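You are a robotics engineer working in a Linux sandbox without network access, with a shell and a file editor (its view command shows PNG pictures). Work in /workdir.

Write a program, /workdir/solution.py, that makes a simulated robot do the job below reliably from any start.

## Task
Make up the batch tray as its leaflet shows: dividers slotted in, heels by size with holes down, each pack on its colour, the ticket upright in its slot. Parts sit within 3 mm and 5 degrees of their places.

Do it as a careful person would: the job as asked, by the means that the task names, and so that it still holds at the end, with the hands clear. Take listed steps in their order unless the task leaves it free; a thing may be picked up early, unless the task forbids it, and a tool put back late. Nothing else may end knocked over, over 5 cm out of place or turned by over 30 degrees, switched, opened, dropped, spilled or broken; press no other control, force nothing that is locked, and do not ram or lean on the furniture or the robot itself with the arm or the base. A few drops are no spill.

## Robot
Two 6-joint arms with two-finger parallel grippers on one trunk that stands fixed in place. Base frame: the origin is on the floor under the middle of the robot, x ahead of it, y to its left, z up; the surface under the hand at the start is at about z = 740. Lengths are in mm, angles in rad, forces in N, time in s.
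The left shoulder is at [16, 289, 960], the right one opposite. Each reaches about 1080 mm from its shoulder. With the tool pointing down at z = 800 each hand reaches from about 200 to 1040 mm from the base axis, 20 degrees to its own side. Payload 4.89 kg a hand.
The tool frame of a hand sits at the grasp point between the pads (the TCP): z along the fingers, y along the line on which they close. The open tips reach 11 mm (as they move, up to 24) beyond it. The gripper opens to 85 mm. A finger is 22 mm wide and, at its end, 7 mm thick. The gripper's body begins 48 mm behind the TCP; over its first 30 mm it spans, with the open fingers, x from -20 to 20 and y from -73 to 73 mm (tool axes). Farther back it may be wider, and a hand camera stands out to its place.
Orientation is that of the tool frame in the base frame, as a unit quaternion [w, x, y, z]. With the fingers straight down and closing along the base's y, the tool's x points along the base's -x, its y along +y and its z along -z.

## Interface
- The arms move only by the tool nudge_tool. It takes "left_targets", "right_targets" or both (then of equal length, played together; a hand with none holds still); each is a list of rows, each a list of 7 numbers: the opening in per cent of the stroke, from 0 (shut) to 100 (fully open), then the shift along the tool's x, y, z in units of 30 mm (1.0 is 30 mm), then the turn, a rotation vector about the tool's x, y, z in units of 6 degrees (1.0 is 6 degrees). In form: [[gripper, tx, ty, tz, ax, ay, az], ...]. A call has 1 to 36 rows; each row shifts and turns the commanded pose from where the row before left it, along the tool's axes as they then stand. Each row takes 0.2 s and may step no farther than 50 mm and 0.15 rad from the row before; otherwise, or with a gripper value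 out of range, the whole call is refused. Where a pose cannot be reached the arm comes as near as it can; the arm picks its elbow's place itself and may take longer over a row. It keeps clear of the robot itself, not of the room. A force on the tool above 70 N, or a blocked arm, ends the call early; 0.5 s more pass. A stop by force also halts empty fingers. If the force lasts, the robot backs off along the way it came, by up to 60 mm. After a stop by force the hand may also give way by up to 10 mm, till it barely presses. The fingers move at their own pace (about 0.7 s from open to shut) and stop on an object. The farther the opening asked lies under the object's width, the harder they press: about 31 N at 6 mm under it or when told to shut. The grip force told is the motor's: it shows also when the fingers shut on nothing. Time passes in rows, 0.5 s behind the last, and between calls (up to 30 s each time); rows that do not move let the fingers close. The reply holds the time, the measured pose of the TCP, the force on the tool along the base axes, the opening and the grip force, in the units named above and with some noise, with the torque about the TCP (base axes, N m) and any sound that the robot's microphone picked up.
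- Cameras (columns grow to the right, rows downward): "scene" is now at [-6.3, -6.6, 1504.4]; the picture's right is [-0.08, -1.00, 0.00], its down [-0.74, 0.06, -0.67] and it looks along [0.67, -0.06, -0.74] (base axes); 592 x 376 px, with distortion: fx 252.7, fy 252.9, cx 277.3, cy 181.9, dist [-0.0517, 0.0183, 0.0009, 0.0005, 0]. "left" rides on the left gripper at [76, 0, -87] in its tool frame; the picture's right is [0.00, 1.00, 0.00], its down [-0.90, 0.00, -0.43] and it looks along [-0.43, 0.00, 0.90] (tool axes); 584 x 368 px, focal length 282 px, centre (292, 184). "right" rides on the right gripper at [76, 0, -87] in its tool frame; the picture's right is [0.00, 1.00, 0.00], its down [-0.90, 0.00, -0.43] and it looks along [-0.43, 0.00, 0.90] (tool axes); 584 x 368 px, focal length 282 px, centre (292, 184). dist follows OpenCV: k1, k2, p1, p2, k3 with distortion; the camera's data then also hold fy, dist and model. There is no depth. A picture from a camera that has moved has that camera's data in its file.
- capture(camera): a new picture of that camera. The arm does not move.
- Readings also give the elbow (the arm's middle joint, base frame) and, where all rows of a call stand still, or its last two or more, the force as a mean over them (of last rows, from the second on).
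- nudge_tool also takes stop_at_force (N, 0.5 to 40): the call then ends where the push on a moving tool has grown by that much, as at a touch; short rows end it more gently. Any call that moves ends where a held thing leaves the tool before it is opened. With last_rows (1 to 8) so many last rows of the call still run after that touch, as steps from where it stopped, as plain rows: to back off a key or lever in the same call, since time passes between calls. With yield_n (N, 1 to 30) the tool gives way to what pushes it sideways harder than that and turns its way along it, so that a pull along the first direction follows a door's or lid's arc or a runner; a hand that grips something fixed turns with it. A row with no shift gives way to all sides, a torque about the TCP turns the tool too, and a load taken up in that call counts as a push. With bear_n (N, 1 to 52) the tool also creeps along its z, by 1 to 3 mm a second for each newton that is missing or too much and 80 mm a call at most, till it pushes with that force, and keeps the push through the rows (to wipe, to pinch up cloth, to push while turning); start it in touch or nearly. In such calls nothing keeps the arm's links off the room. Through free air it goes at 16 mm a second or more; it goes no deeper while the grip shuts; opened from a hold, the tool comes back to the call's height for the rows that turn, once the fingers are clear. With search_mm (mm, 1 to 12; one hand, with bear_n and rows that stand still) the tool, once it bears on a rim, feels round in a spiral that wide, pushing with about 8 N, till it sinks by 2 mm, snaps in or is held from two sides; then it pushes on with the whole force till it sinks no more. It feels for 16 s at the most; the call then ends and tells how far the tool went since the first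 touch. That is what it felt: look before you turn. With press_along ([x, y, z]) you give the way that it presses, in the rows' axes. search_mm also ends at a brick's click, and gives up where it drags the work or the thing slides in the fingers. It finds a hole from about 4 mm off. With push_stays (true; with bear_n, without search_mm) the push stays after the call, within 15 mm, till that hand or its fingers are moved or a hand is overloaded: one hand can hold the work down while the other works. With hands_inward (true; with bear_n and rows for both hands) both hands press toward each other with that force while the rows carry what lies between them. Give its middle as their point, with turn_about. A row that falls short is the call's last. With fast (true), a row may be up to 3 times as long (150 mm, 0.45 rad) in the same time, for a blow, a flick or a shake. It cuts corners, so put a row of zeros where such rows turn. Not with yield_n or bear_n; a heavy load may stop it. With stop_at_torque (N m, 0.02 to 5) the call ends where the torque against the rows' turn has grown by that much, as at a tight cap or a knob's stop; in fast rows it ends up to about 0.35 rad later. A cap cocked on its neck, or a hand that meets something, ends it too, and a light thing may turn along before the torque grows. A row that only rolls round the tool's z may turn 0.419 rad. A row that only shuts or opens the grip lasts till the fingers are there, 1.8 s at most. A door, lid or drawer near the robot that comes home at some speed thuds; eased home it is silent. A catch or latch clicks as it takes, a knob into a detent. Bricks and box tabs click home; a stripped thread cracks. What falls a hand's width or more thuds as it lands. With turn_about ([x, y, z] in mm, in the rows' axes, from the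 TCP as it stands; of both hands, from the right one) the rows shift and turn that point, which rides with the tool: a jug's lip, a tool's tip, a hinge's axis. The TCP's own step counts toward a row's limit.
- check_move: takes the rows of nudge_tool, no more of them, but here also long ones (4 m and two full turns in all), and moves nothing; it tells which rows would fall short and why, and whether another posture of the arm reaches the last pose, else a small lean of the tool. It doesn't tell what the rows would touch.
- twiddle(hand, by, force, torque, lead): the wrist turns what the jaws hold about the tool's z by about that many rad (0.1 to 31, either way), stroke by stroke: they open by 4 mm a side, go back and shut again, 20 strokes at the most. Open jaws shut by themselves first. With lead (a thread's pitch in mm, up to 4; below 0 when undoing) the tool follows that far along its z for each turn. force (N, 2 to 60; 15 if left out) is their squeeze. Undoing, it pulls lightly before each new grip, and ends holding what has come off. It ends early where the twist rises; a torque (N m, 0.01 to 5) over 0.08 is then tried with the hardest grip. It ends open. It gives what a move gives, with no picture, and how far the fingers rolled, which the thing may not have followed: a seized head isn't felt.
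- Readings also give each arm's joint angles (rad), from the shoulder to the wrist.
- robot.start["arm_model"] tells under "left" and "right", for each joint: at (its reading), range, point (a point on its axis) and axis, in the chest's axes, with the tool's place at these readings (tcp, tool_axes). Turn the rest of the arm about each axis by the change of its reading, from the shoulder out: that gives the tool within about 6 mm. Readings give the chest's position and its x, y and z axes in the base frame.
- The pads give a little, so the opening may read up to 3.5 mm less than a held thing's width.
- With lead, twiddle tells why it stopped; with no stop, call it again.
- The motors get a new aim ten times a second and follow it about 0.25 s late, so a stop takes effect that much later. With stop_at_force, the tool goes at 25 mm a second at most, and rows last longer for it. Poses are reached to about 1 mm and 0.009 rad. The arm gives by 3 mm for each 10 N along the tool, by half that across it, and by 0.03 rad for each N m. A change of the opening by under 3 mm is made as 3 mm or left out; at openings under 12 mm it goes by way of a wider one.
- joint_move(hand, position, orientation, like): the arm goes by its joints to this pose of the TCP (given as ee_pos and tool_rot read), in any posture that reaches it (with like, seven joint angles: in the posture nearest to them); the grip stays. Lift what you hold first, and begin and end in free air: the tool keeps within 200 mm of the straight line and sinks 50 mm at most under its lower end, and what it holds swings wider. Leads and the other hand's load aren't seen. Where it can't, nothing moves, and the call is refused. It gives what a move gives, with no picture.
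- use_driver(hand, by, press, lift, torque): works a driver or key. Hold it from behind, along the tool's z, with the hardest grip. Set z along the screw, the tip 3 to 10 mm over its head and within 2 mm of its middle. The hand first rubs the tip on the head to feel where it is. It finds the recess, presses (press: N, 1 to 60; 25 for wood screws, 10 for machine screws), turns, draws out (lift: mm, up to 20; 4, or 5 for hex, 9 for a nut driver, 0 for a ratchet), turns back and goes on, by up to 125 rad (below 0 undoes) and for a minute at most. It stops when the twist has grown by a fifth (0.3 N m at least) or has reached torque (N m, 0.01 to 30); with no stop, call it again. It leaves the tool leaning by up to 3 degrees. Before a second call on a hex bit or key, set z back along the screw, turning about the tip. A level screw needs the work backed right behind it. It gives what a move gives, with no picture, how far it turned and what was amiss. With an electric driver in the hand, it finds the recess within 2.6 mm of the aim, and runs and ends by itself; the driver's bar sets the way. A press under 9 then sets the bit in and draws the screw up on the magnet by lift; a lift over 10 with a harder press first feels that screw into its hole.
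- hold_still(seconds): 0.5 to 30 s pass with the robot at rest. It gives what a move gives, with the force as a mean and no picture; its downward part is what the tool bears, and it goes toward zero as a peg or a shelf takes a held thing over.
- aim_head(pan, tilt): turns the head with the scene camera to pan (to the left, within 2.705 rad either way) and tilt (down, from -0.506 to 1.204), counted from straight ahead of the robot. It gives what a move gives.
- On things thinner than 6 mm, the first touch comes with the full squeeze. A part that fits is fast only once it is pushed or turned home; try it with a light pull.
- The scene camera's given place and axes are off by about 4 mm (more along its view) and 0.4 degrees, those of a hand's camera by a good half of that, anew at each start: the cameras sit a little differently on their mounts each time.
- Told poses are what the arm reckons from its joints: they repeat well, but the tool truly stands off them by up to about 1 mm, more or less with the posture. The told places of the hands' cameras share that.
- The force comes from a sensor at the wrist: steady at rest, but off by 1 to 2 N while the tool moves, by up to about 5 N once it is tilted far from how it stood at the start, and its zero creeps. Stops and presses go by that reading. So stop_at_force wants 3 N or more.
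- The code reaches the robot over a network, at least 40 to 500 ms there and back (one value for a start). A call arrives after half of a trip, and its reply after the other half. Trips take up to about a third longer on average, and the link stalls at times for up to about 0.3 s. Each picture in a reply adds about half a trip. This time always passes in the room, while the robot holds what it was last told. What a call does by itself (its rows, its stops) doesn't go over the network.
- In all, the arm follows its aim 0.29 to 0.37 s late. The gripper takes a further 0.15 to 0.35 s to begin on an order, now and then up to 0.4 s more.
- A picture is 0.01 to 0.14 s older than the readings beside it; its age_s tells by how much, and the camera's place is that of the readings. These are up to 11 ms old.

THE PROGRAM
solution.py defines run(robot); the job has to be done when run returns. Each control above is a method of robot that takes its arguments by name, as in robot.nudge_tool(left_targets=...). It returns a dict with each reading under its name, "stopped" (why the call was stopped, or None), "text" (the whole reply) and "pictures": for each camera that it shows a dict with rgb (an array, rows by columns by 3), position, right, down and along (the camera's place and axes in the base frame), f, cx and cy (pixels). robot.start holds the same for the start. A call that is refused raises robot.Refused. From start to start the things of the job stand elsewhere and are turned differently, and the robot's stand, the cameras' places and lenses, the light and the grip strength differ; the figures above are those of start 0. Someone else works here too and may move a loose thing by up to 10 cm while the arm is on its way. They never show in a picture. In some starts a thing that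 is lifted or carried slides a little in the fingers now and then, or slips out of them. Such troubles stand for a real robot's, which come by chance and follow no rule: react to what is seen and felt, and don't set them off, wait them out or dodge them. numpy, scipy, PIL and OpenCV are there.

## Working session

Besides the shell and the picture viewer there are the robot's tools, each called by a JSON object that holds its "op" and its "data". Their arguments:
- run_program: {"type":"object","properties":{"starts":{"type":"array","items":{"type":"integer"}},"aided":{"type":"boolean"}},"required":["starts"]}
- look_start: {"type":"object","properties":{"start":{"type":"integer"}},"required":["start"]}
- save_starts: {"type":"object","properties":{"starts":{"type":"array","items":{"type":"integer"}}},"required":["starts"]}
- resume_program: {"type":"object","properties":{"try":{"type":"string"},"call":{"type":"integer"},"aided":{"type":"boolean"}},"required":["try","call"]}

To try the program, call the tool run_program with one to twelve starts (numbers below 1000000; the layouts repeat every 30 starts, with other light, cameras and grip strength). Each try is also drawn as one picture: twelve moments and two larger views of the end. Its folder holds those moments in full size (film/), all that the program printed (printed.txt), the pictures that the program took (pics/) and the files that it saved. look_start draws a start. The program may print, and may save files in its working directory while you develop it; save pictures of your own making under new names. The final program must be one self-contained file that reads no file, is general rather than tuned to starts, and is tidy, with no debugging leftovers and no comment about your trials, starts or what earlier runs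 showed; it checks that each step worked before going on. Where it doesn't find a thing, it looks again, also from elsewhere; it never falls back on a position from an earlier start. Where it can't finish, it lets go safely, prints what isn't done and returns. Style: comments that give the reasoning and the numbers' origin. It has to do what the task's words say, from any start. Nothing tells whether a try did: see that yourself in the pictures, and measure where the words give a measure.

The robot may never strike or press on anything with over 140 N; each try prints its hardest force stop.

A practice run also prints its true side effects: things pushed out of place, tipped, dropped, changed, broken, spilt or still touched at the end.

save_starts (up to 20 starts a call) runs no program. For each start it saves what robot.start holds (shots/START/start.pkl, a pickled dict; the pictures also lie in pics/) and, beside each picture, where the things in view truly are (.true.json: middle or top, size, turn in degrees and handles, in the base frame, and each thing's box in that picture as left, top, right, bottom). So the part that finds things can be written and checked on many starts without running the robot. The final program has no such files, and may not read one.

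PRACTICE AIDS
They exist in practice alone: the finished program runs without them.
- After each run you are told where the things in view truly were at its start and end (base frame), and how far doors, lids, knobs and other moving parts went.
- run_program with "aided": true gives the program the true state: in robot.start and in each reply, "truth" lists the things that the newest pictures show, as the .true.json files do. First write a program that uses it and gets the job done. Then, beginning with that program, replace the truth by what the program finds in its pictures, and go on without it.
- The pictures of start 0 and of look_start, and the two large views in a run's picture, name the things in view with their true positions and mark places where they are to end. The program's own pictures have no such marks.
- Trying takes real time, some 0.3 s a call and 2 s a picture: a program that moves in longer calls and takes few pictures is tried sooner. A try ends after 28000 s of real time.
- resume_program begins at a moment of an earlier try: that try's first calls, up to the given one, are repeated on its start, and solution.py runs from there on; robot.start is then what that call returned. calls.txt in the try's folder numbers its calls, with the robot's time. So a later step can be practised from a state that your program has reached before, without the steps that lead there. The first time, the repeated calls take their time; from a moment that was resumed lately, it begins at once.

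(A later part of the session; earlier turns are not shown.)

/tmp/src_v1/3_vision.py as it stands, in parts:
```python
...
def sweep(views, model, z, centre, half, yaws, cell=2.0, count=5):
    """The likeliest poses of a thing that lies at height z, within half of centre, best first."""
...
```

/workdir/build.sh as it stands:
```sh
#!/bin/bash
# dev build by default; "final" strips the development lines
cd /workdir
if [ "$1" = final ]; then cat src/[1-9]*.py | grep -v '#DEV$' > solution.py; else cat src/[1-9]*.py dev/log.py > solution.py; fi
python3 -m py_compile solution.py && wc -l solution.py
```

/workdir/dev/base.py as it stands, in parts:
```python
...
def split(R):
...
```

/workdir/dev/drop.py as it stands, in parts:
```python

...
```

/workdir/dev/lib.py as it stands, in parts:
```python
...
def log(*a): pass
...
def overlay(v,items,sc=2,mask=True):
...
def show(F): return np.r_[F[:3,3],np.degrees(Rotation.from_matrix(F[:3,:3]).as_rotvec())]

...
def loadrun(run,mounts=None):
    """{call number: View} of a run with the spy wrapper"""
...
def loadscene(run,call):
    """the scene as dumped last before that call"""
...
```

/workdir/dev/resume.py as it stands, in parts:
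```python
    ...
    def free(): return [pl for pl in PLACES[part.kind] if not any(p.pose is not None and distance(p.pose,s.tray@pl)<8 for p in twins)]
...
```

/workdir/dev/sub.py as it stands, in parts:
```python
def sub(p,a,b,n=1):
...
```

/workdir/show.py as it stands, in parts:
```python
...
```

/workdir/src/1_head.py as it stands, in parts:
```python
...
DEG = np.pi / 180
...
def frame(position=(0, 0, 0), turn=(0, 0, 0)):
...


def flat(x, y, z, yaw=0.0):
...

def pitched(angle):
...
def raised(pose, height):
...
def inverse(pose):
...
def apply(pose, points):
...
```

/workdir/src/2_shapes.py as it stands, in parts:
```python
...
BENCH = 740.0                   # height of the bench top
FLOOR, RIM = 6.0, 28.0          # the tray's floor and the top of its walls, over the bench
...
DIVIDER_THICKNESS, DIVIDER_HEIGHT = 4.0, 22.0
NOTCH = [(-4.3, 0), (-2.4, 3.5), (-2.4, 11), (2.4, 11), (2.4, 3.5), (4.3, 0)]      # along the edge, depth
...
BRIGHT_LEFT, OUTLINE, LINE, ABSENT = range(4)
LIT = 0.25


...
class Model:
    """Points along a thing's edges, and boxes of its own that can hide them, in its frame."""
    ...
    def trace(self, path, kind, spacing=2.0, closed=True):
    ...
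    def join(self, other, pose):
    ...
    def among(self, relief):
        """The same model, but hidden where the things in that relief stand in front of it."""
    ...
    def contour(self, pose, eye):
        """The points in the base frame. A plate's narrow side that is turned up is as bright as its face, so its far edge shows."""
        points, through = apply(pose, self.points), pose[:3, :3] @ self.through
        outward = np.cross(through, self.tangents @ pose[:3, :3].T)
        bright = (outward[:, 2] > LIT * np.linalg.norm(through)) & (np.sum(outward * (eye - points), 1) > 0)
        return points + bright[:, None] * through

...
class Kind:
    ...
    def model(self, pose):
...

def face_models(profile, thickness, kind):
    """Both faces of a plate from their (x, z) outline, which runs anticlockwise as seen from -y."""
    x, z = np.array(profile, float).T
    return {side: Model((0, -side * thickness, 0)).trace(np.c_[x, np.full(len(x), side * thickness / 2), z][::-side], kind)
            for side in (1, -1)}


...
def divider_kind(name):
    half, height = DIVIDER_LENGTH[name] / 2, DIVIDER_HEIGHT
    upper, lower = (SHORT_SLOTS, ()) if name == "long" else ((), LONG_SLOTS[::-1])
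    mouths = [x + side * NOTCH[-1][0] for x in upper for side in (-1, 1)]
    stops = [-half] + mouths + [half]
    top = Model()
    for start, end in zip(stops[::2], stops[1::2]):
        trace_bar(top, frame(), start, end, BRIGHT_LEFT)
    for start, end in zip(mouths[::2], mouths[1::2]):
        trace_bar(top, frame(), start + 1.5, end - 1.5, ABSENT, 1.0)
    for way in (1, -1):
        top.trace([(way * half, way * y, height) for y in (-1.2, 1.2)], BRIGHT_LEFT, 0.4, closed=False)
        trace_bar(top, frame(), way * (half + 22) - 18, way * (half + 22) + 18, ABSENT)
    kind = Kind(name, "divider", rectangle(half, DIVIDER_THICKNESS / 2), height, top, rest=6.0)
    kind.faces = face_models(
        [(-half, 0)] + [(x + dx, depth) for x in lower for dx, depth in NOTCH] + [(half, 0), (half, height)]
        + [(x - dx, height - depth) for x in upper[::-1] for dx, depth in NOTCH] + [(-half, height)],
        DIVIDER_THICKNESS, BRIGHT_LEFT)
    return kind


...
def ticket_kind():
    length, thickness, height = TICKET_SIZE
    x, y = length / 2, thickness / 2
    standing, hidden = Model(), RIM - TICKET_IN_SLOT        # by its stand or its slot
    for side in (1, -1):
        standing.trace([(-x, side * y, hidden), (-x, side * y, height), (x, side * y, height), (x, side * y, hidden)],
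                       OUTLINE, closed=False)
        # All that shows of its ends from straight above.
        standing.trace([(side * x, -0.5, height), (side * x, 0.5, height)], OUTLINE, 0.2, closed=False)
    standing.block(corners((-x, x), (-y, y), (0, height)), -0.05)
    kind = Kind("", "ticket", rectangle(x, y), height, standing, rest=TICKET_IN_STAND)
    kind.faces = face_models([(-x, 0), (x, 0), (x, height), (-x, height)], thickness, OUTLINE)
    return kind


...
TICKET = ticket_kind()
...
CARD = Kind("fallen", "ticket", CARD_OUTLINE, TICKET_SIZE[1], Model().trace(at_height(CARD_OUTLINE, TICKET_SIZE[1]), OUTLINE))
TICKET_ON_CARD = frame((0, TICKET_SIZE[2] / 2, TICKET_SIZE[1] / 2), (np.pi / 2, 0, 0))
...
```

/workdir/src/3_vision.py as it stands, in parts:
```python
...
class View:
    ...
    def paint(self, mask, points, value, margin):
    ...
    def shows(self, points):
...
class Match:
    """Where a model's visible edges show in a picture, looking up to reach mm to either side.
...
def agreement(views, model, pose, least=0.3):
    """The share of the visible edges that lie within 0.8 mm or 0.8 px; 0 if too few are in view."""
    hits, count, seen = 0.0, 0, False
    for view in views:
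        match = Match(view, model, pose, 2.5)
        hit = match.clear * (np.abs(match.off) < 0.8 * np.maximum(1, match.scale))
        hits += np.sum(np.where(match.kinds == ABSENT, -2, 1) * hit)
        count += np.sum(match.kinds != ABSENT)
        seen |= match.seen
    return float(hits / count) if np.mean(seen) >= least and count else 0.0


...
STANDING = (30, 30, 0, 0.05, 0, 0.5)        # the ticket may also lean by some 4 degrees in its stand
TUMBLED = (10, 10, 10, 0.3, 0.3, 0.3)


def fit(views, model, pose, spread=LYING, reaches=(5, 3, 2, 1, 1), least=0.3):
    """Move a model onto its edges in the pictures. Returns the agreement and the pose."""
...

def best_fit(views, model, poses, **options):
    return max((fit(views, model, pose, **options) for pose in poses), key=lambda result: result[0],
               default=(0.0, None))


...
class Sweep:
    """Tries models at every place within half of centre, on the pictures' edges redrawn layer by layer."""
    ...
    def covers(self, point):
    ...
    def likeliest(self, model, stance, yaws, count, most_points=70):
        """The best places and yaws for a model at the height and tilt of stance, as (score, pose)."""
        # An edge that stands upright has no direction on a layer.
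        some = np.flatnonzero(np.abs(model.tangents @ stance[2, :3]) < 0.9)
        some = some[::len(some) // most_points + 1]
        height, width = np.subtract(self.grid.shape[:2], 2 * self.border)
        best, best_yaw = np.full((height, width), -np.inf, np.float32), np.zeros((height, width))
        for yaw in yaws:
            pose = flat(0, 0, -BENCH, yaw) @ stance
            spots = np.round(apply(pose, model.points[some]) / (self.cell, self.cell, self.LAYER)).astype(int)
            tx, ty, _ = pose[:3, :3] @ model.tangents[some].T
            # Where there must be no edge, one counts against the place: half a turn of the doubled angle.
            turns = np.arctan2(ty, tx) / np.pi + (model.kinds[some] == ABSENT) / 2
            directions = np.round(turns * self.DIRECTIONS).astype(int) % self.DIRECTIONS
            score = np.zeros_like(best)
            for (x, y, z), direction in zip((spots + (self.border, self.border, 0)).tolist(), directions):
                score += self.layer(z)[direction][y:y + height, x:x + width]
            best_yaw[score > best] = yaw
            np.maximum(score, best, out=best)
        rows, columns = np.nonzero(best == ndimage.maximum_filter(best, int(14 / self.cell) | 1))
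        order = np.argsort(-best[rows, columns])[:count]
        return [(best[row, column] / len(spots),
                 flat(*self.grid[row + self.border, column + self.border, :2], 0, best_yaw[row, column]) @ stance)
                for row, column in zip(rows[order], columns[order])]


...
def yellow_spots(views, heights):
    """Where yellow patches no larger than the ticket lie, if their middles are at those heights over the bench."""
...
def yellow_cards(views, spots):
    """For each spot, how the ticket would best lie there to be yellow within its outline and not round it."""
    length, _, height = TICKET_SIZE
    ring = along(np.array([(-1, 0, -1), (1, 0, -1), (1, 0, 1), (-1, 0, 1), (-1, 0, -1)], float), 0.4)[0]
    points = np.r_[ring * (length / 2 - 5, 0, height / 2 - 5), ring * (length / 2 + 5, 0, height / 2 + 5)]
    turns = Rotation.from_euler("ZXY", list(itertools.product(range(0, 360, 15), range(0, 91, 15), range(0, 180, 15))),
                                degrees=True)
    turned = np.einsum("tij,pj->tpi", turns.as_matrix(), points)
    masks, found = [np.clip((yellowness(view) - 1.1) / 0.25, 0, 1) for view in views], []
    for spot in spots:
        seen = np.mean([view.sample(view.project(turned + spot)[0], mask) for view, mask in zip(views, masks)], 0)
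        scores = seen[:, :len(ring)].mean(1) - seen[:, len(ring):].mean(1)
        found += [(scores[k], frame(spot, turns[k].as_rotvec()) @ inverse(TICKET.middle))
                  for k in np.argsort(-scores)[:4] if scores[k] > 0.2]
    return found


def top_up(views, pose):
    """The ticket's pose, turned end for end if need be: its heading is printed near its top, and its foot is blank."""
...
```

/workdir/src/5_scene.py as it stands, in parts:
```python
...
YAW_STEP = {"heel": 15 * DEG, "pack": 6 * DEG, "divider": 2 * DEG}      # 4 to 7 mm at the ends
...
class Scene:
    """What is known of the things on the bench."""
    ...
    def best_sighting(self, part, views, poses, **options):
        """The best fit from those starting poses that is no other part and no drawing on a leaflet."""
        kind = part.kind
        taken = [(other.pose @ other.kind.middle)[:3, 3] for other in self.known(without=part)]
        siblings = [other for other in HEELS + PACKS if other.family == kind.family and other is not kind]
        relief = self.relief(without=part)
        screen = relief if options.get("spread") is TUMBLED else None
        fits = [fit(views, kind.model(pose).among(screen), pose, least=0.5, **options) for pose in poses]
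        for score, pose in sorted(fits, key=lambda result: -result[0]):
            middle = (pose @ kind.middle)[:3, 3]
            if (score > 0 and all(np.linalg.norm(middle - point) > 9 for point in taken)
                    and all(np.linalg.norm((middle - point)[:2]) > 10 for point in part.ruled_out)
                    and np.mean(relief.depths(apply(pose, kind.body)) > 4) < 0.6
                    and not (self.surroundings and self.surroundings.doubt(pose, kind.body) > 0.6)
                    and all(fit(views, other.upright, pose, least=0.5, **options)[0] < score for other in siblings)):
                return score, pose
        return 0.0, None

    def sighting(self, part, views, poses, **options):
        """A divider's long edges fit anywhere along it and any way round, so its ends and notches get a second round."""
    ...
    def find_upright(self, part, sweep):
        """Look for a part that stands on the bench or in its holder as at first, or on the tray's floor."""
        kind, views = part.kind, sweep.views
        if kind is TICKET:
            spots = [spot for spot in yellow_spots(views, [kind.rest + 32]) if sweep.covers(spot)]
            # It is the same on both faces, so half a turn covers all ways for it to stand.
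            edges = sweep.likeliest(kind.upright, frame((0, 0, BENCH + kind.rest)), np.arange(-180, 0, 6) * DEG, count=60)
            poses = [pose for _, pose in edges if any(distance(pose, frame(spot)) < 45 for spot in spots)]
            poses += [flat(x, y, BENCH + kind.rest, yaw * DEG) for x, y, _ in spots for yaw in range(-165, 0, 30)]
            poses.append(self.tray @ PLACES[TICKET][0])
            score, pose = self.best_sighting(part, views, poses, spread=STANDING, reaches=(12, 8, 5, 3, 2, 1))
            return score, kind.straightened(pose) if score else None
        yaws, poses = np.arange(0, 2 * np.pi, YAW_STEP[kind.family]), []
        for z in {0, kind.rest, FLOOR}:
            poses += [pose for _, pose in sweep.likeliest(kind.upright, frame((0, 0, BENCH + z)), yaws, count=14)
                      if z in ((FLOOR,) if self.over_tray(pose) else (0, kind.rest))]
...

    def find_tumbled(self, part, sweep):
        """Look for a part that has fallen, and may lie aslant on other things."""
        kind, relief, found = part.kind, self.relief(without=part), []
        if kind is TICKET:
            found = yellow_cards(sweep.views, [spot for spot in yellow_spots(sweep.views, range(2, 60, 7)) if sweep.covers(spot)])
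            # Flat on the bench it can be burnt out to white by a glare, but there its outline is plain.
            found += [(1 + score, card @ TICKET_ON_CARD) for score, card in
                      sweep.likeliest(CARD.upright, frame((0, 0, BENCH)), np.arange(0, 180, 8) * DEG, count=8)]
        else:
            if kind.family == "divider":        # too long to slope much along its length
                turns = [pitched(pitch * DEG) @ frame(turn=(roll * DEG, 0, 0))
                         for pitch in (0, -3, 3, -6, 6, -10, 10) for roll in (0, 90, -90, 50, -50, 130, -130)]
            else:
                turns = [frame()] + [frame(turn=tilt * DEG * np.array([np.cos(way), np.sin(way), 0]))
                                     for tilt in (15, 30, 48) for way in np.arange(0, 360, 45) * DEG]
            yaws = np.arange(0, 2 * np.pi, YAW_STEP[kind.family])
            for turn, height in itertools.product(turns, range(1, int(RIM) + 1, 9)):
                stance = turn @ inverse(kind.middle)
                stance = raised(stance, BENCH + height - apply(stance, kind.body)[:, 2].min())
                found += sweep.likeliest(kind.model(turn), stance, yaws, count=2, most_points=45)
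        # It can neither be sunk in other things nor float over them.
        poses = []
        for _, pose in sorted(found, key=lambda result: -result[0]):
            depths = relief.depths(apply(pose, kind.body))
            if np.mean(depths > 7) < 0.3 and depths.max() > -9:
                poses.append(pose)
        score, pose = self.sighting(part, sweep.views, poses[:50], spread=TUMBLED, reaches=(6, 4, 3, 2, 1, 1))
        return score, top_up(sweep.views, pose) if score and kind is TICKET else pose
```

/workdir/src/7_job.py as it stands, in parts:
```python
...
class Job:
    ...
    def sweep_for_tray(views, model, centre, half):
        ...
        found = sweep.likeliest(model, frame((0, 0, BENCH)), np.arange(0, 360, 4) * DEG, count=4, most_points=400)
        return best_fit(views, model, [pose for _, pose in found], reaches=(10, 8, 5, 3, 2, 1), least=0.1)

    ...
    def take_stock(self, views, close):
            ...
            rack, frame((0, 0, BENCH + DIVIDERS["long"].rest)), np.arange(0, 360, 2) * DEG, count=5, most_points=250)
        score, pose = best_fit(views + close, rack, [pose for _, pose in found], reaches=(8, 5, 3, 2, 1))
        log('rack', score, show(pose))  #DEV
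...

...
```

View /workdir/v/a.png

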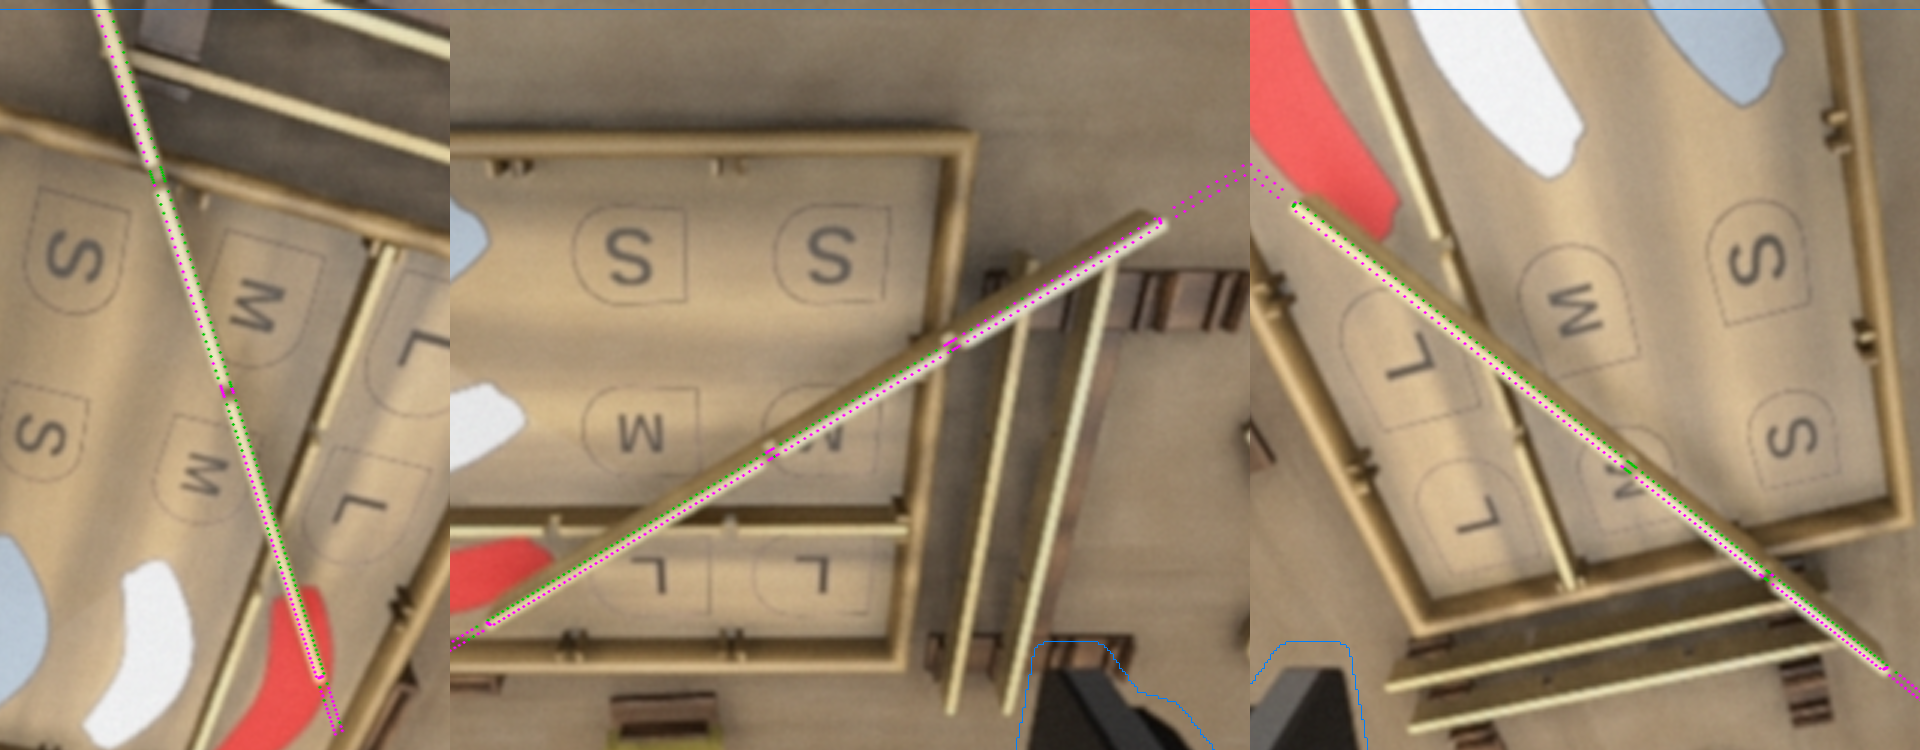

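```bash
cd /workdir && cp -r src dev/src_ctx9a && cat > t32.py <<'E'
# every local divider search of the given runs: best score at the truth, and best score elsewhere
exec(open('dev/lib.py').read())
import re
for r in sys.argv[1:]:
  for run in sorted(glob.glob('runs/'+r)):
    L=open(run+'/log.txt').read().split('\n'); V=None
    for i,l in enumerate(L):
        if l.startswith('  upright') and 'TROUBLE the part' in ' '.join(L[i-5:i]):
            ks=[int(m.group(1)) for x in L[max(0,i-3):i] if (m:=re.match(r'  #(\d+) picture',x))]
            sc,part,m=loadscene(run,ks[0]); V=V or loadrun(run,m); kind=part.kind
            views=[V[k] for k in ks]; T=[t for v in views for t in v.truth or [] if all(w in t['name'] for w in str(kind).split()) and 'stand' not in t['name']]
            sw=Sweep(views,part.near[:2],130,kind.half_length+45); t0=time.time()
            s,p=sc.find_tumbled(part,sw); dt=time.time()-t0; txt=''
            if s:
                c=p@kind.middle; t=min(T,key=lambda t:np.linalg.norm(c[:3,3]-t['centre']))
                txt='d %.1f tilt %.0f/%d'%(np.linalg.norm(t['centre']-c[:3,3]),np.degrees(np.arccos(c[2,2])),t['tilt'])
                # with the real one painted out
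                for v in views:
                    v.keep=v.image.copy(); mask=np.zeros(v.free.shape,np.uint8); v.paint(mask,apply(p,kind.body),1,3)
                    v.image=cv2.inpaint(v.image.clip(0,255).astype(np.uint8),mask,3,cv2.INPAINT_TELEA).astype(np.float32)
                s2,p2=sc.find_tumbled(part,Sweep(views,part.near[:2],130,kind.half_length+45))
                txt+='  false %.2f'%s2+(' %s'%show(inverse(sc.tray)@p2).round() if s2 else '')
                for v in views: v.image=v.keep
            print(run[5:],ks[0],kind,'%.2f'%s,txt,'%.0fs'%dt,flush=True)
E
python3 - <<'E'
exec(open('dev/sub.py').read())
sub('src/2_shapes.py','''def face_models(profile, thickness, kind):
    """Both faces of a plate from their (x, z) outline, which runs anticlockwise as seen from -y."""
    x, z = np.array(profile, float).T
    return {side: Model((0, -side * thickness, 0)).trace(np.c_[x, np.full(len(x), side * thickness / 2), z][::-side], kind)
            for side in (1, -1)}
''','''def face_models(thickness, strokes):
    """Both faces of a plate from (path, kind, spacing); paths are in x and z, anticlockwise as seen from -y."""
    faces = {side: Model(through=(0, -side * thickness, 0)) for side in (1, -1)}
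    for (side, face), (path, kind, spacing) in itertools.product(faces.items(), strokes):
        face.trace([(x, side * thickness / 2, z) for x, z in path][::-side], kind, spacing, closed=False)
    return faces
''')
sub('src/2_shapes.py','''    kind.faces = face_models(
        [(-half, 0)] + [(x + dx, depth) for x in lower for dx, depth in NOTCH] + [(half, 0), (half, height)]
        + [(x - dx, height - depth) for x in upper[::-1] for dx, depth in NOTCH] + [(-half, height)],
        DIVIDER_THICKNESS, BRIGHT_LEFT)
    return kind
''','''    profile = ([(-half, 0)] + [(x + dx, depth) for x in lower for dx, depth in NOTCH] + [(half, 0), (half, height)]
               + [(x - dx, height - depth) for x in upper[::-1] for dx, depth in NOTCH] + [(-half, height), (-half, 0)])
    # A wall or a strip of tape has two long edges too, so ends and notches get more points to the millimetre.
    strokes = [(edge, BRIGHT_LEFT, 4.0 if abs(edge[1][0] - edge[0][0]) > 10 else 1.8) for edge in zip(profile, profile[1:])]
    strokes += [([(x - 18 * way, z), (x + 18 * way, z)], ABSENT, 4.0)
                for x in (half + 22, -half - 22) for way, z in ((1, 0), (-1, height))]
    kind.faces = face_models(DIVIDER_THICKNESS, strokes)
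    return kind
''')
sub('src/2_shapes.py','''face_models([(-x, 0), (x, 0), (x, height), (-x, height)], thickness, OUTLINE)''','''face_models(thickness, [([(-x, 0), (x, 0), (x, height), (-x, height), (-x, 0)], OUTLINE, 2.0)])''')
sub('src/2_shapes.py','LIT = 0.25\n','')
sub('src/2_shapes.py','''        """The points in the base frame. A plate's narrow side that is turned up is as bright as its face, so its far edge shows."""
''','''        """The points in the base frame.

        A plate's narrow side is as bright as its face once it is turned up by 15 degrees; its far edge then shows.
        """
''')
sub('src/2_shapes.py','LIT * np.linalg.norm(through)','np.sin(15 * DEG) * np.linalg.norm(through)')
sub('src/3_vision.py','''TUMBLED = (10, 10, 10, 0.3, 0.3, 0.3)
''','''TUMBLED = (10, 10, 10, 0.3, 0.3, 0.3)
ON_EDGE = (10, 10, 10, 0, 0.3, 0.3)     # a divider's thin top tells nothing of a roll about its length
''')
sub('src/5_scene.py','''        screen = relief if options.get("spread") is TUMBLED else None
''','''        screen = relief if options.get("spread") in (TUMBLED, ON_EDGE) else None
''')
s=open('src/5_scene.py').read(); i=s.index('    def find_tumbled')
s=s[:i]+'''    def find_tumbled(self, part, sweep):
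        """Look for a part that has fallen, and may lie aslant on other things."""
        kind, views, relief = part.kind, sweep.views, self.relief(without=part)

        def swept(turns):
            poses, yaws = [], np.arange(0, 2 * np.pi, YAW_STEP[kind.family])
            for turn, height in itertools.product(turns, range(1, int(RIM) + 1, 9)):
                stance = turn @ inverse(kind.middle)
                stance = raised(stance, BENCH + height - apply(stance, kind.body)[:, 2].min())
                poses += sweep.likeliest(kind.model(turn), stance, yaws, count=3, most_points=45)
            return poses

        def best_of(poses, spread):
            # It can neither be sunk in other things nor float over them.
            depths = [relief.depths(apply(pose, kind.body)) for pose in poses]
            poses = [pose for pose, depth in zip(poses, depths) if np.mean(depth > 7) < 0.3 and depth.max() > -9]
            return self.sighting(part, views, poses, spread=spread, reaches=(6, 4, 3, 2, 1, 1))

        def rolled(*rolls):     # a divider is too long to slope much along its length
            return [pitched(pitch * DEG) @ frame(turn=(roll * DEG, 0, 0)) for pitch in (0, -3, 3, -6, 6, -10, 10) for roll in rolls]

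        if kind is TICKET:
            poses = yellow_cards(views, [spot for spot in yellow_spots(views, range(2, 60, 7)) if sweep.covers(spot)])
            # Flat on the bench it can be burnt out to white by a glare, but there its outline is plain.
            poses += [card @ TICKET_ON_CARD
                      for card in sweep.likeliest(CARD.upright, frame((0, 0, BENCH)), np.arange(0, 180, 8) * DEG, count=8)]
            score, pose = best_of(poses, TUMBLED)
            return score, top_up(views, pose) if score else None
        if kind.family == "divider":
            return max(best_of(swept(rolled(0)), ON_EDGE), best_of(swept(rolled(90, -90, 50, -50, 130, -130)), TUMBLED),
                       key=lambda result: result[0])
        return best_of(swept([frame()] + [frame(turn=tilt * DEG * np.array([np.cos(way), np.sin(way), 0]))
                                          for tilt in (15, 30, 48) for way in np.arange(0, 360, 45) * DEG]), TUMBLED)
'''
open('src/5_scene.py','w').write(s)
E
grep -n "likeliest\|yellow_cards" src/*.py
```

```text
src/3_vision.py:242:    def likeliest(self, model, stance, yaws, count, most_points=70):
src/3_vision.py:295:def yellow_cards(views, spots):
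src/5_scene.py:214:            edges = sweep.likeliest(kind.upright, frame((0, 0, BENCH + kind.rest)), np.arange(-180, 0, 6) * DEG, count=60)
src/5_scene.py:222:            poses += [pose for _, pose in sweep.likeliest(kind.upright, frame((0, 0, BENCH + z)), yaws, count=14)
src/5_scene.py:235:                poses += sweep.likeliest(kind.model(turn), stance, yaws, count=3, most_points=45)
src/5_scene.py:248:            poses = yellow_cards(views, [spot for spot in yellow_spots(views, range(2, 60, 7)) if sweep.covers(spot)])
src/5_scene.py:251:                      for card in sweep.likeliest(CARD.upright, frame((0, 0, BENCH)), np.arange(0, 180, 8) * DEG, count=8)]
src/7_job.py:88:        found = sweep.likeliest(model, frame((0, 0, BENCH)), np.arange(0, 360, 4) * DEG, count=4, most_points=400)
src/7_job.py:117:        found = Sweep(views + close, *WORK_AREA, 210, cell=3.0).likeliest(
```

```bash
cd /workdir && python3 - <<'E'
exec(open('dev/sub.py').read())
sub('src/3_vision.py','''"""The best places and yaws for a model at the height and tilt of stance, as (score, pose)."""''','''"""The best poses for a model at the height and tilt of stance."""''')
sub('src/3_vision.py','''        return [(best[row, column] / len(spots),
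                 flat(*self.grid[row + self.border, column + self.border, :2], 0, best_yaw[row, column]) @ stance)
''','''        return [flat(*self.grid[row + self.border, column + self.border, :2], 0, best_yaw[row, column]) @ stance
''')
sub('src/3_vision.py','''    """For each spot, how the ticket would best lie there to be yellow within its outline and not round it."""''','''    """The 40 ways for the ticket to lie at those spots in which it is most yellow within its outline and least round it."""''')
sub('src/3_vision.py','''                  for k in np.argsort(-scores)[:4] if scores[k] > 0.2]
    return found
''','''                  for k in np.argsort(-scores)[:4] if scores[k] > 0.2]
    return [pose for _, pose in by_score(found)[:40]]
''')
sub('src/3_vision.py','''def best_fit(views, model, poses, **options):
    return max((fit(views, model, pose, **options) for pose in poses), key=lambda result: result[0],
               default=(0.0, None))
''','''def by_score(results):
    return sorted(results, key=lambda result: -result[0])


def best_fit(views, model, poses, **options):
    return by_score(fit(views, model, pose, **options) for pose in poses)[0]
''')
sub('src/5_scene.py','[pose for _, pose in edges if','[pose for pose in edges if')
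sub('src/5_scene.py','[pose for _, pose in sweep.likeliest(kind.upright, frame((0, 0, BENCH + z))','[pose for pose in sweep.likeliest(kind.upright, frame((0, 0, BENCH + z))')
sub('src/5_scene.py','sorted(fits, key=lambda result: -result[0])','by_score(fits)')
sub('src/5_scene.py','''            return max(best_of(swept(rolled(0)), ON_EDGE), best_of(swept(rolled(90, -90, 50, -50, 130, -130)), TUMBLED),
                       key=lambda result: result[0])
''','''            return by_score([best_of(swept(rolled(0)), ON_EDGE),
                             best_of(swept(rolled(90, -90, 50, -50, 130, -130)), TUMBLED)])[0]
''')
sub('src/7_job.py','best_fit(views, model, [pose for _, pose in found],','best_fit(views, model, found,')
sub('src/7_job.py','rack, [pose for _, pose in found],','rack, found,')
E
./build.sh; (python3 t32.py '034*13?' '034*140' > v/o1.txt 2>&1 & python3 t32.py '034*141' '034*142' > v/o2.txt 2>&1; wait); cat v/o1.txt v/o2.txt
```

```text
2231 solution.py
034_start135 32 long divider 0.95 d 1.3 tilt 87/90  false 0.63 [-243.  150.   44. -114.  -92.   33.] 24s
034_start135 73 long divider 0.82 d 1.1 tilt 58/59  false 0.62 [-205.   98.    7.   -0.    0.   78.] 24s
034_start135 113 short divider 0.96 d 1.5 tilt 92/90  false 0.80 [-202.  129.    6.   -0.    0.   78.] 19s
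034_start135 156 short divider 0.95 d 0.7 tilt 0/0  false 0.58 [98. 40.  5. -0.  1.  0.] 20s
034_start136 32 long divider 0.90 d 1.4 tilt 0/0  false 0.57 [-259.   71.   34.  -85.  -90.   58.] 21s
034_start136 62 long divider 0.86 d 87.6 tilt 33/0  false 0.75 [-117.   11.   27.   -0.   -0.   40.] 19s
034_start136 92 short divider 0.98 d 1.3 tilt 0/0  false 0.64 [ 11.  38.  12.  -0. -15.  -3.] 18s
034_start136 122 short divider 0.94 d 1.4 tilt 92/90  false 0.49 [   3.  -38.   23.   27.    1. -177.] 18s
034_start140 32 long divider 0.94 d 0.6 tilt 92/90  false 0.46 [-273.   67.   27.   26.   23.   82.] 24s
034_start140 72 long divider 0.89 d 0.6 tilt 0/0  false 0.59 [ -7.  51.   9.  -1. -49. 173.] 21s
034_start140 128 short divider 0.97 d 1.0 tilt 0/0  false 0.65 [  2.  37.  16. -30.  -0. 173.] 20s
034_start140 158 short divider 0.96 d 1.0 tilt 0/0  false 0.69 [-10. -38.  29. -24.   0. 178.] 20s
034_start141 38 long divider 0.90 d 0.9 tilt 85/90  false 0.76 [ -7. 129.  10.  -1. -45. 174.] 25s
034_start141 79 long divider 0.86 d 1.2 tilt 0/0  false 0.59 [ -8. 106.  43.   0. 166.  66.] 24s
034_start141 184 short divider 0.97 d 0.9 tilt 0/0  false 0.55 [ -43.  -38.   46.   15.   -0. -179.] 18s
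034_start141 214 short divider 0.95 d 1.2 tilt 92/90  false 0.56 [-25. -37.  31.   1. -14.   1.] 19s
034_start142 32 long divider 0.83 d 0.8 tilt 5/6  false 0.59 [   1.  110.   44.    0. -171.  -54.] 20s
```

```bash
cd /workdir && grep -n -A8 '#62 pic' runs/034*136/log.txt | cut -c1-150; cat > t31.py <<'E'
exec(open('dev/lib.py').read())
run=glob.glob('runs/'+sys.argv[1])[0]; ks=[int(k) for k in sys.argv[2:]]
sc,part,m=loadscene(run,ks[0]); V=loadrun(run,m); views=[V[k] for k in ks]
kind=part.kind; relief=sc.relief(without=part)
T=[t for v in views for t in v.truth or [] if t['name']==str(kind)]
print({(tuple(t['centre']),t['yaw'],t['tilt']) for t in T})
_s=Scene.sighting
def sg(*a,**k):
    r=_s(*a,**k); print('sighting',r[0],r[0] and show(r[1]),r[0] and show(inverse(sc.tray)@r[1])); return r
Scene.sighting=sg
s,q=sc.find_tumbled(part,Sweep(views,part.near[:2],130,kind.half_length+45))
M=kind.model(q).among(relief)
print([Match(v,M,q,2.5).seen.mean() for v in views], np.mean(relief.depths(apply(q,kind.body))>4))
ims=[overlay(v,[(M,q)],sc=2) for v in views]
cv2.imwrite('v/a.png',np.vstack([np.hstack(ims[:2]),np.hstack([ims[2],ims[2]*0])]))
E
python3 t31.py '034*136' 62 64 66
```

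```text
66:  #62 picture left
67-  #64 picture left
68-  #66 picture left
69-  upright long divider 0.55 [ 799.46  212.89  746.     -0.     -0.   -174.96]
70-  tumbled 0.82 [700.89 109.69 767.38   6.15  -2.77 -47.61]
71-  found TRUE-est [-1.4 -1.3  0.8] yaw -0.3 tilt 0
72-long divider t=188.1 at [700.89 109.69 767.38   6.15  -2.77 -47.61] off [-118.55   52.48   21.38    6.29    2.26   40.35]
73-  plan Plan left price 4.9 grasp 0.0 to [  0. -39.   6.  -0.]
74-  #68 picture left
{((730.0, -8.0, 757.0), -88.0, 0), ((698.0, 109.0, 779.0), -48.0, 0)}
sighting 0.8246810249807335 [699.06 107.98 767.24  -0.02  -0.04 -47.67] [-116.9    11.59   27.24    0.01   -0.04   40.39]
sighting 0.861306133050601 [823.46  -3.61 748.03 -25.49 -25.99  89.36] [  -1.16  132.14    8.03    0.37   50.61 -172.57]
[np.float64(0.5061224489795918), np.float64(0.45714285714285713), np.float64(0.34285714285714286)] 0.4212962962962963
```

View /workdir/v/a.png

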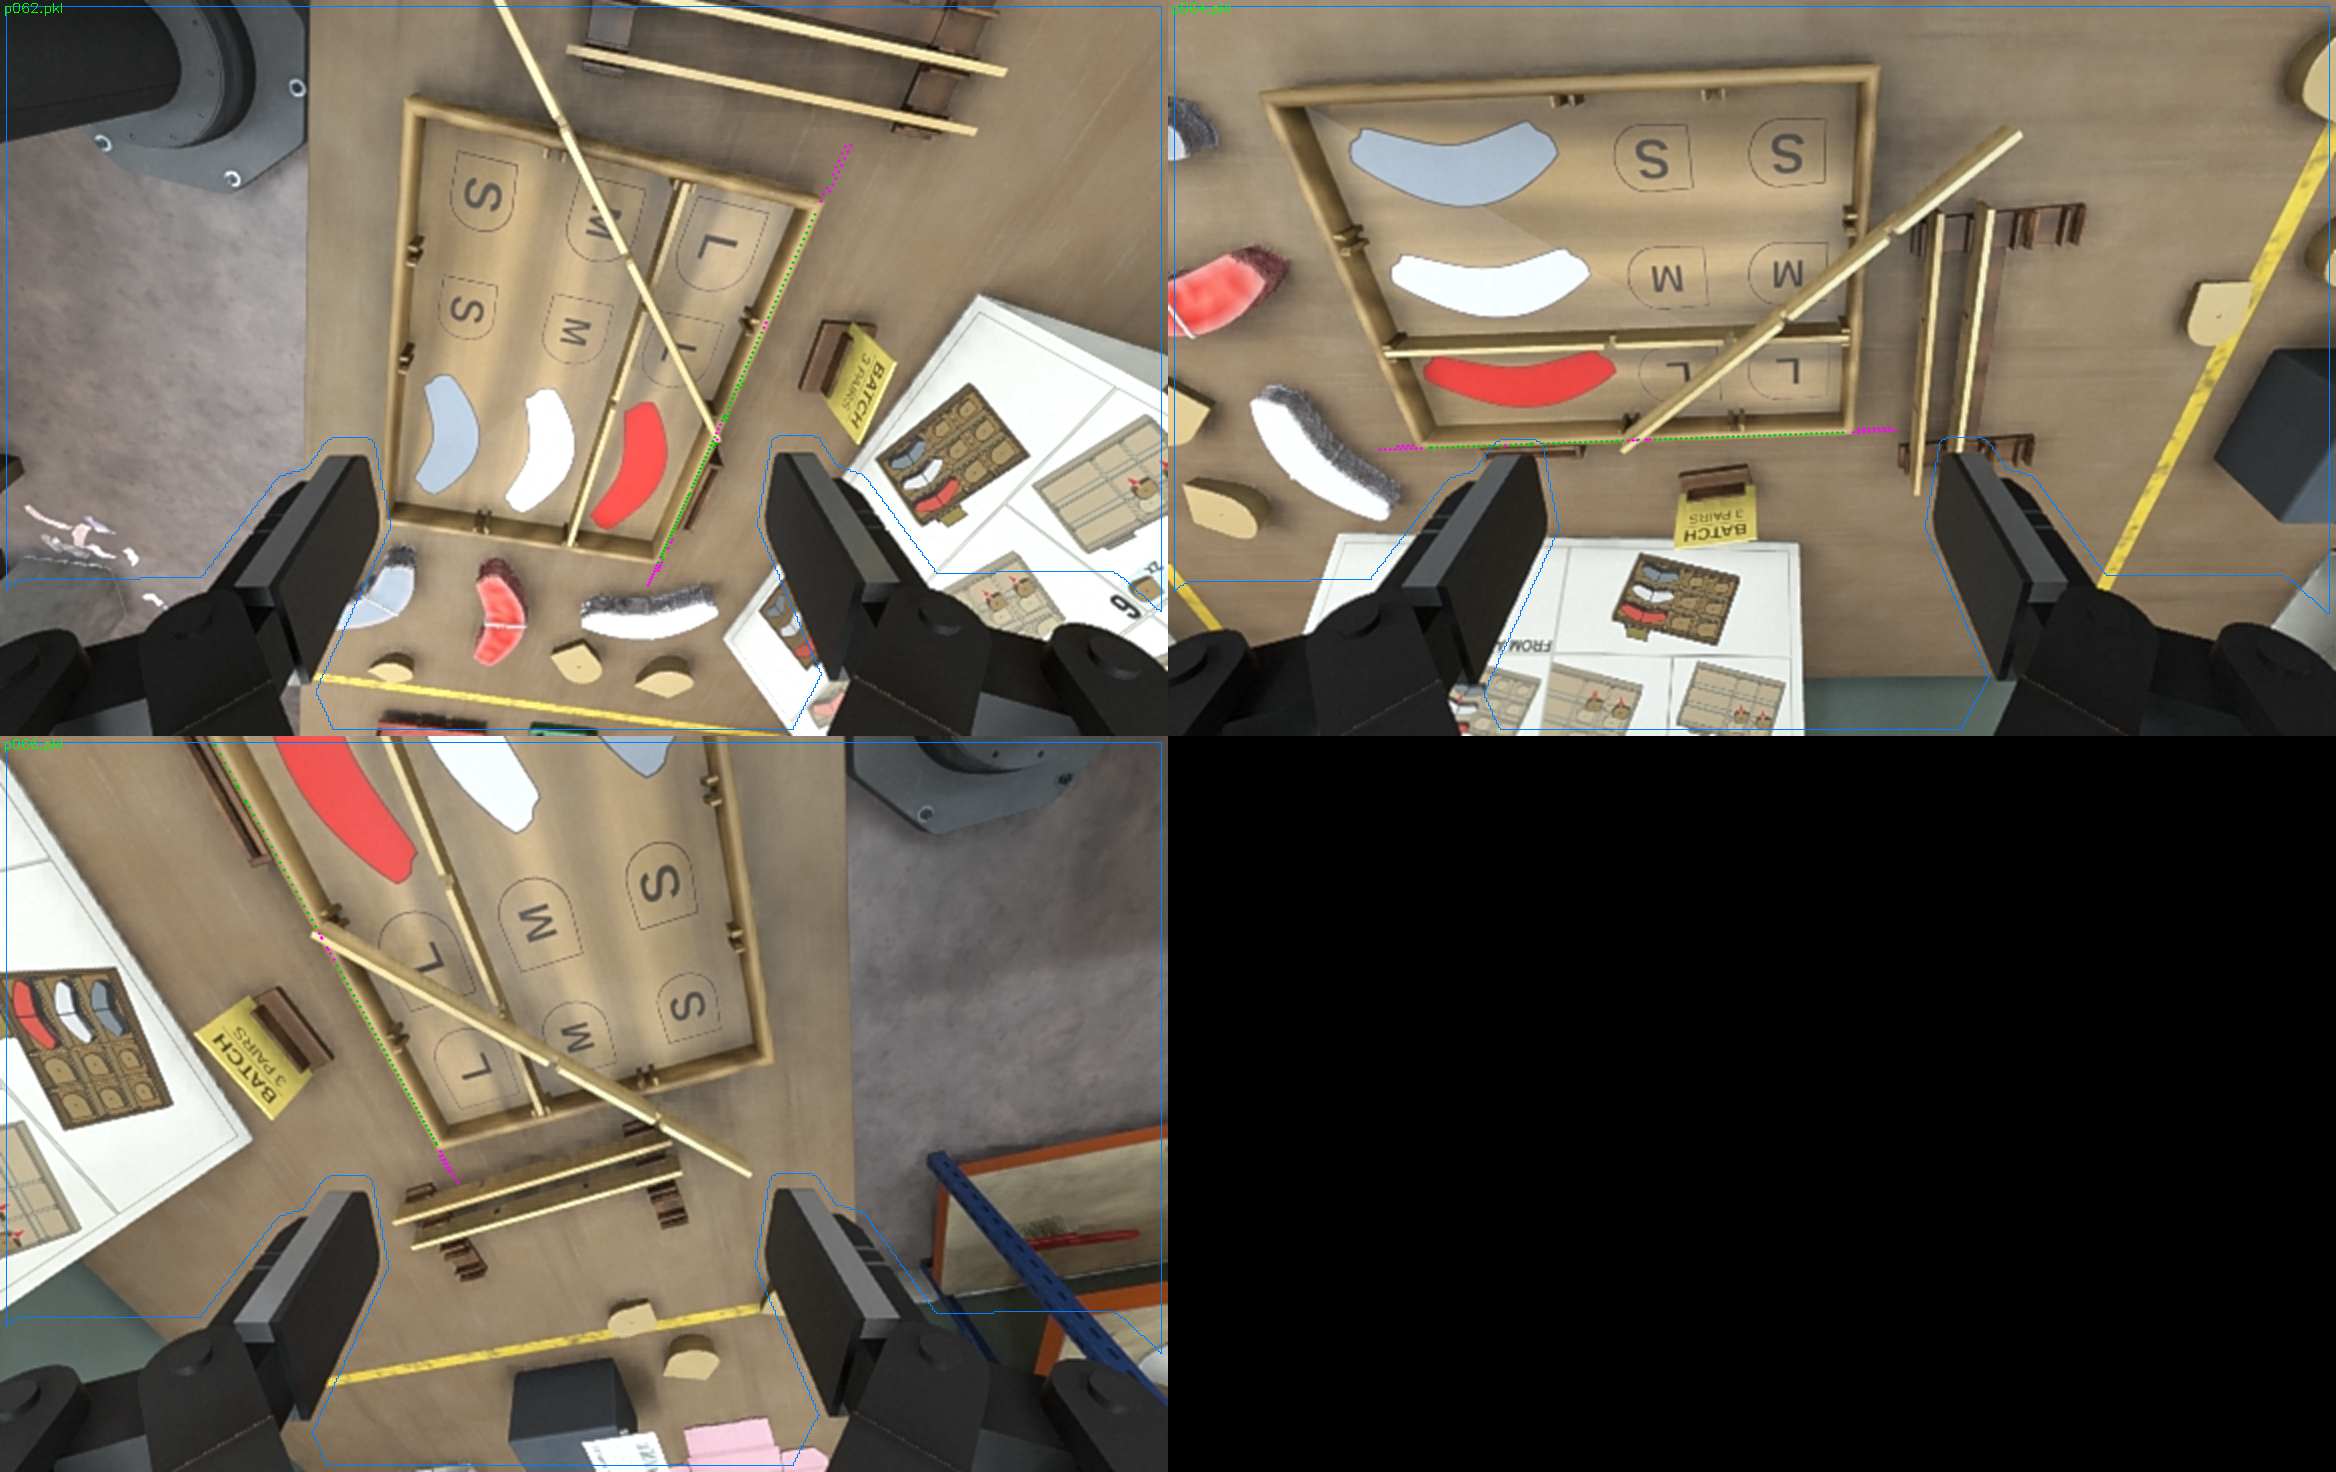

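```bash
cd /workdir && python3 - <<'E'
exec(open('dev/sub.py').read())
sub('src/3_vision.py','if np.mean(seen) >= least and count else','if np.mean(seen[model.kinds != ABSENT]) >= least and count else')
sub('src/5_scene.py','''        fits = [fit(views, kind.model(pose).among(screen), pose, least=0.5, **options) for pose in poses]
''','''        least = 0.7 if screen and kind.family == "divider" else 0.5     # one long edge alone could be a wall's
        fits = [fit(views, kind.model(pose).among(screen), pose, least=least, **options) for pose in poses]
''')
E
./build.sh; (python3 t32.py '034*135' '034*140' > v/o1.txt 2>&1 & python3 t32.py '034*136' '034*141' '034*142' > v/o2.txt 2>&1; wait); cat v/o1.txt v/o2.txt
```

```text
2232 solution.py
034_start135 32 long divider 0.95 d 1.3 tilt 87/90  false 0.63 [-243.  150.   44. -114.  -92.   33.] 22s
034_start135 73 long divider 0.82 d 1.1 tilt 58/59  false 0.62 [-205.   98.    7.   -0.    0.   78.] 25s
034_start135 113 short divider 0.96 d 1.5 tilt 92/90  false 0.80 [-202.  129.    6.   -0.    0.   78.] 21s
034_start135 156 short divider 0.95 d 0.7 tilt 0/0  false 0.58 [98. 40.  5. -0.  1.  0.] 22s
034_start140 32 long divider 0.94 d 0.6 tilt 92/90  false 0.46 [-273.   67.   27.   26.   23.   82.] 25s
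034_start140 72 long divider 0.89 d 0.6 tilt 0/0  false 0.59 [ -7.  51.   9.  -1. -49. 173.] 25s
034_start140 128 short divider 0.97 d 1.0 tilt 0/0  false 0.65 [  2.  36.  18.  -0. -11.  -3.] 20s
034_start140 158 short divider 0.96 d 1.0 tilt 0/0  false 0.69 [-10. -38.  29. -24.   0. 178.] 21s
034_start136 32 long divider 0.90 d 1.4 tilt 0/0  false 0.57 [-259.   71.   34.  -85.  -90.   58.] 23s
034_start136 62 long divider 0.82 d 1.7 tilt 0/0  false 0.45 [  -1.  113.   36. -141.    2.   -6.] 23s
034_start136 92 short divider 0.98 d 1.3 tilt 0/0  false 0.62 [-202.   71.   43.  107. -101.  -36.] 21s
034_start136 122 short divider 0.94 d 1.4 tilt 92/90  false 0.49 [   3.  -38.   23.   27.    1. -177.] 21s
034_start141 38 long divider 0.90 d 0.9 tilt 85/90  false 0.58 [ -1. 130.  11.  34.  -0.  -0.] 25s
034_start141 79 long divider 0.86 d 1.2 tilt 0/0  false 0.59 [ -8. 106.  43.   0. 166.  66.] 24s
034_start141 184 short divider 0.97 d 0.9 tilt 0/0  false 0.55 [ -43.  -38.   46.   15.   -0. -179.] 19s
034_start141 214 short divider 0.95 d 1.2 tilt 92/90  false 0.56 [-25. -37.  31.   1. -14.   1.] 21s
034_start142 32 long divider 0.83 d 0.8 tilt 5/6  false 0.59 [   1.  110.   44.    0. -171.  -54.] 22s
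```

```bash
cd /workdir && sed -i "s/^DROP=.*/DROP={'heel':1,'pack':1}/; s/^ONLY=.*/ONLY=('divider','heel','pack')/; s/^ROWS_AT=.*/ROWS_AT=(1,3,4,5,6,7,8,9,10,11,12,14,16)/" dev/drop.py && ./build.sh && cat dev/drop.py >> solution.py
```

```text
2232 solution.py
```

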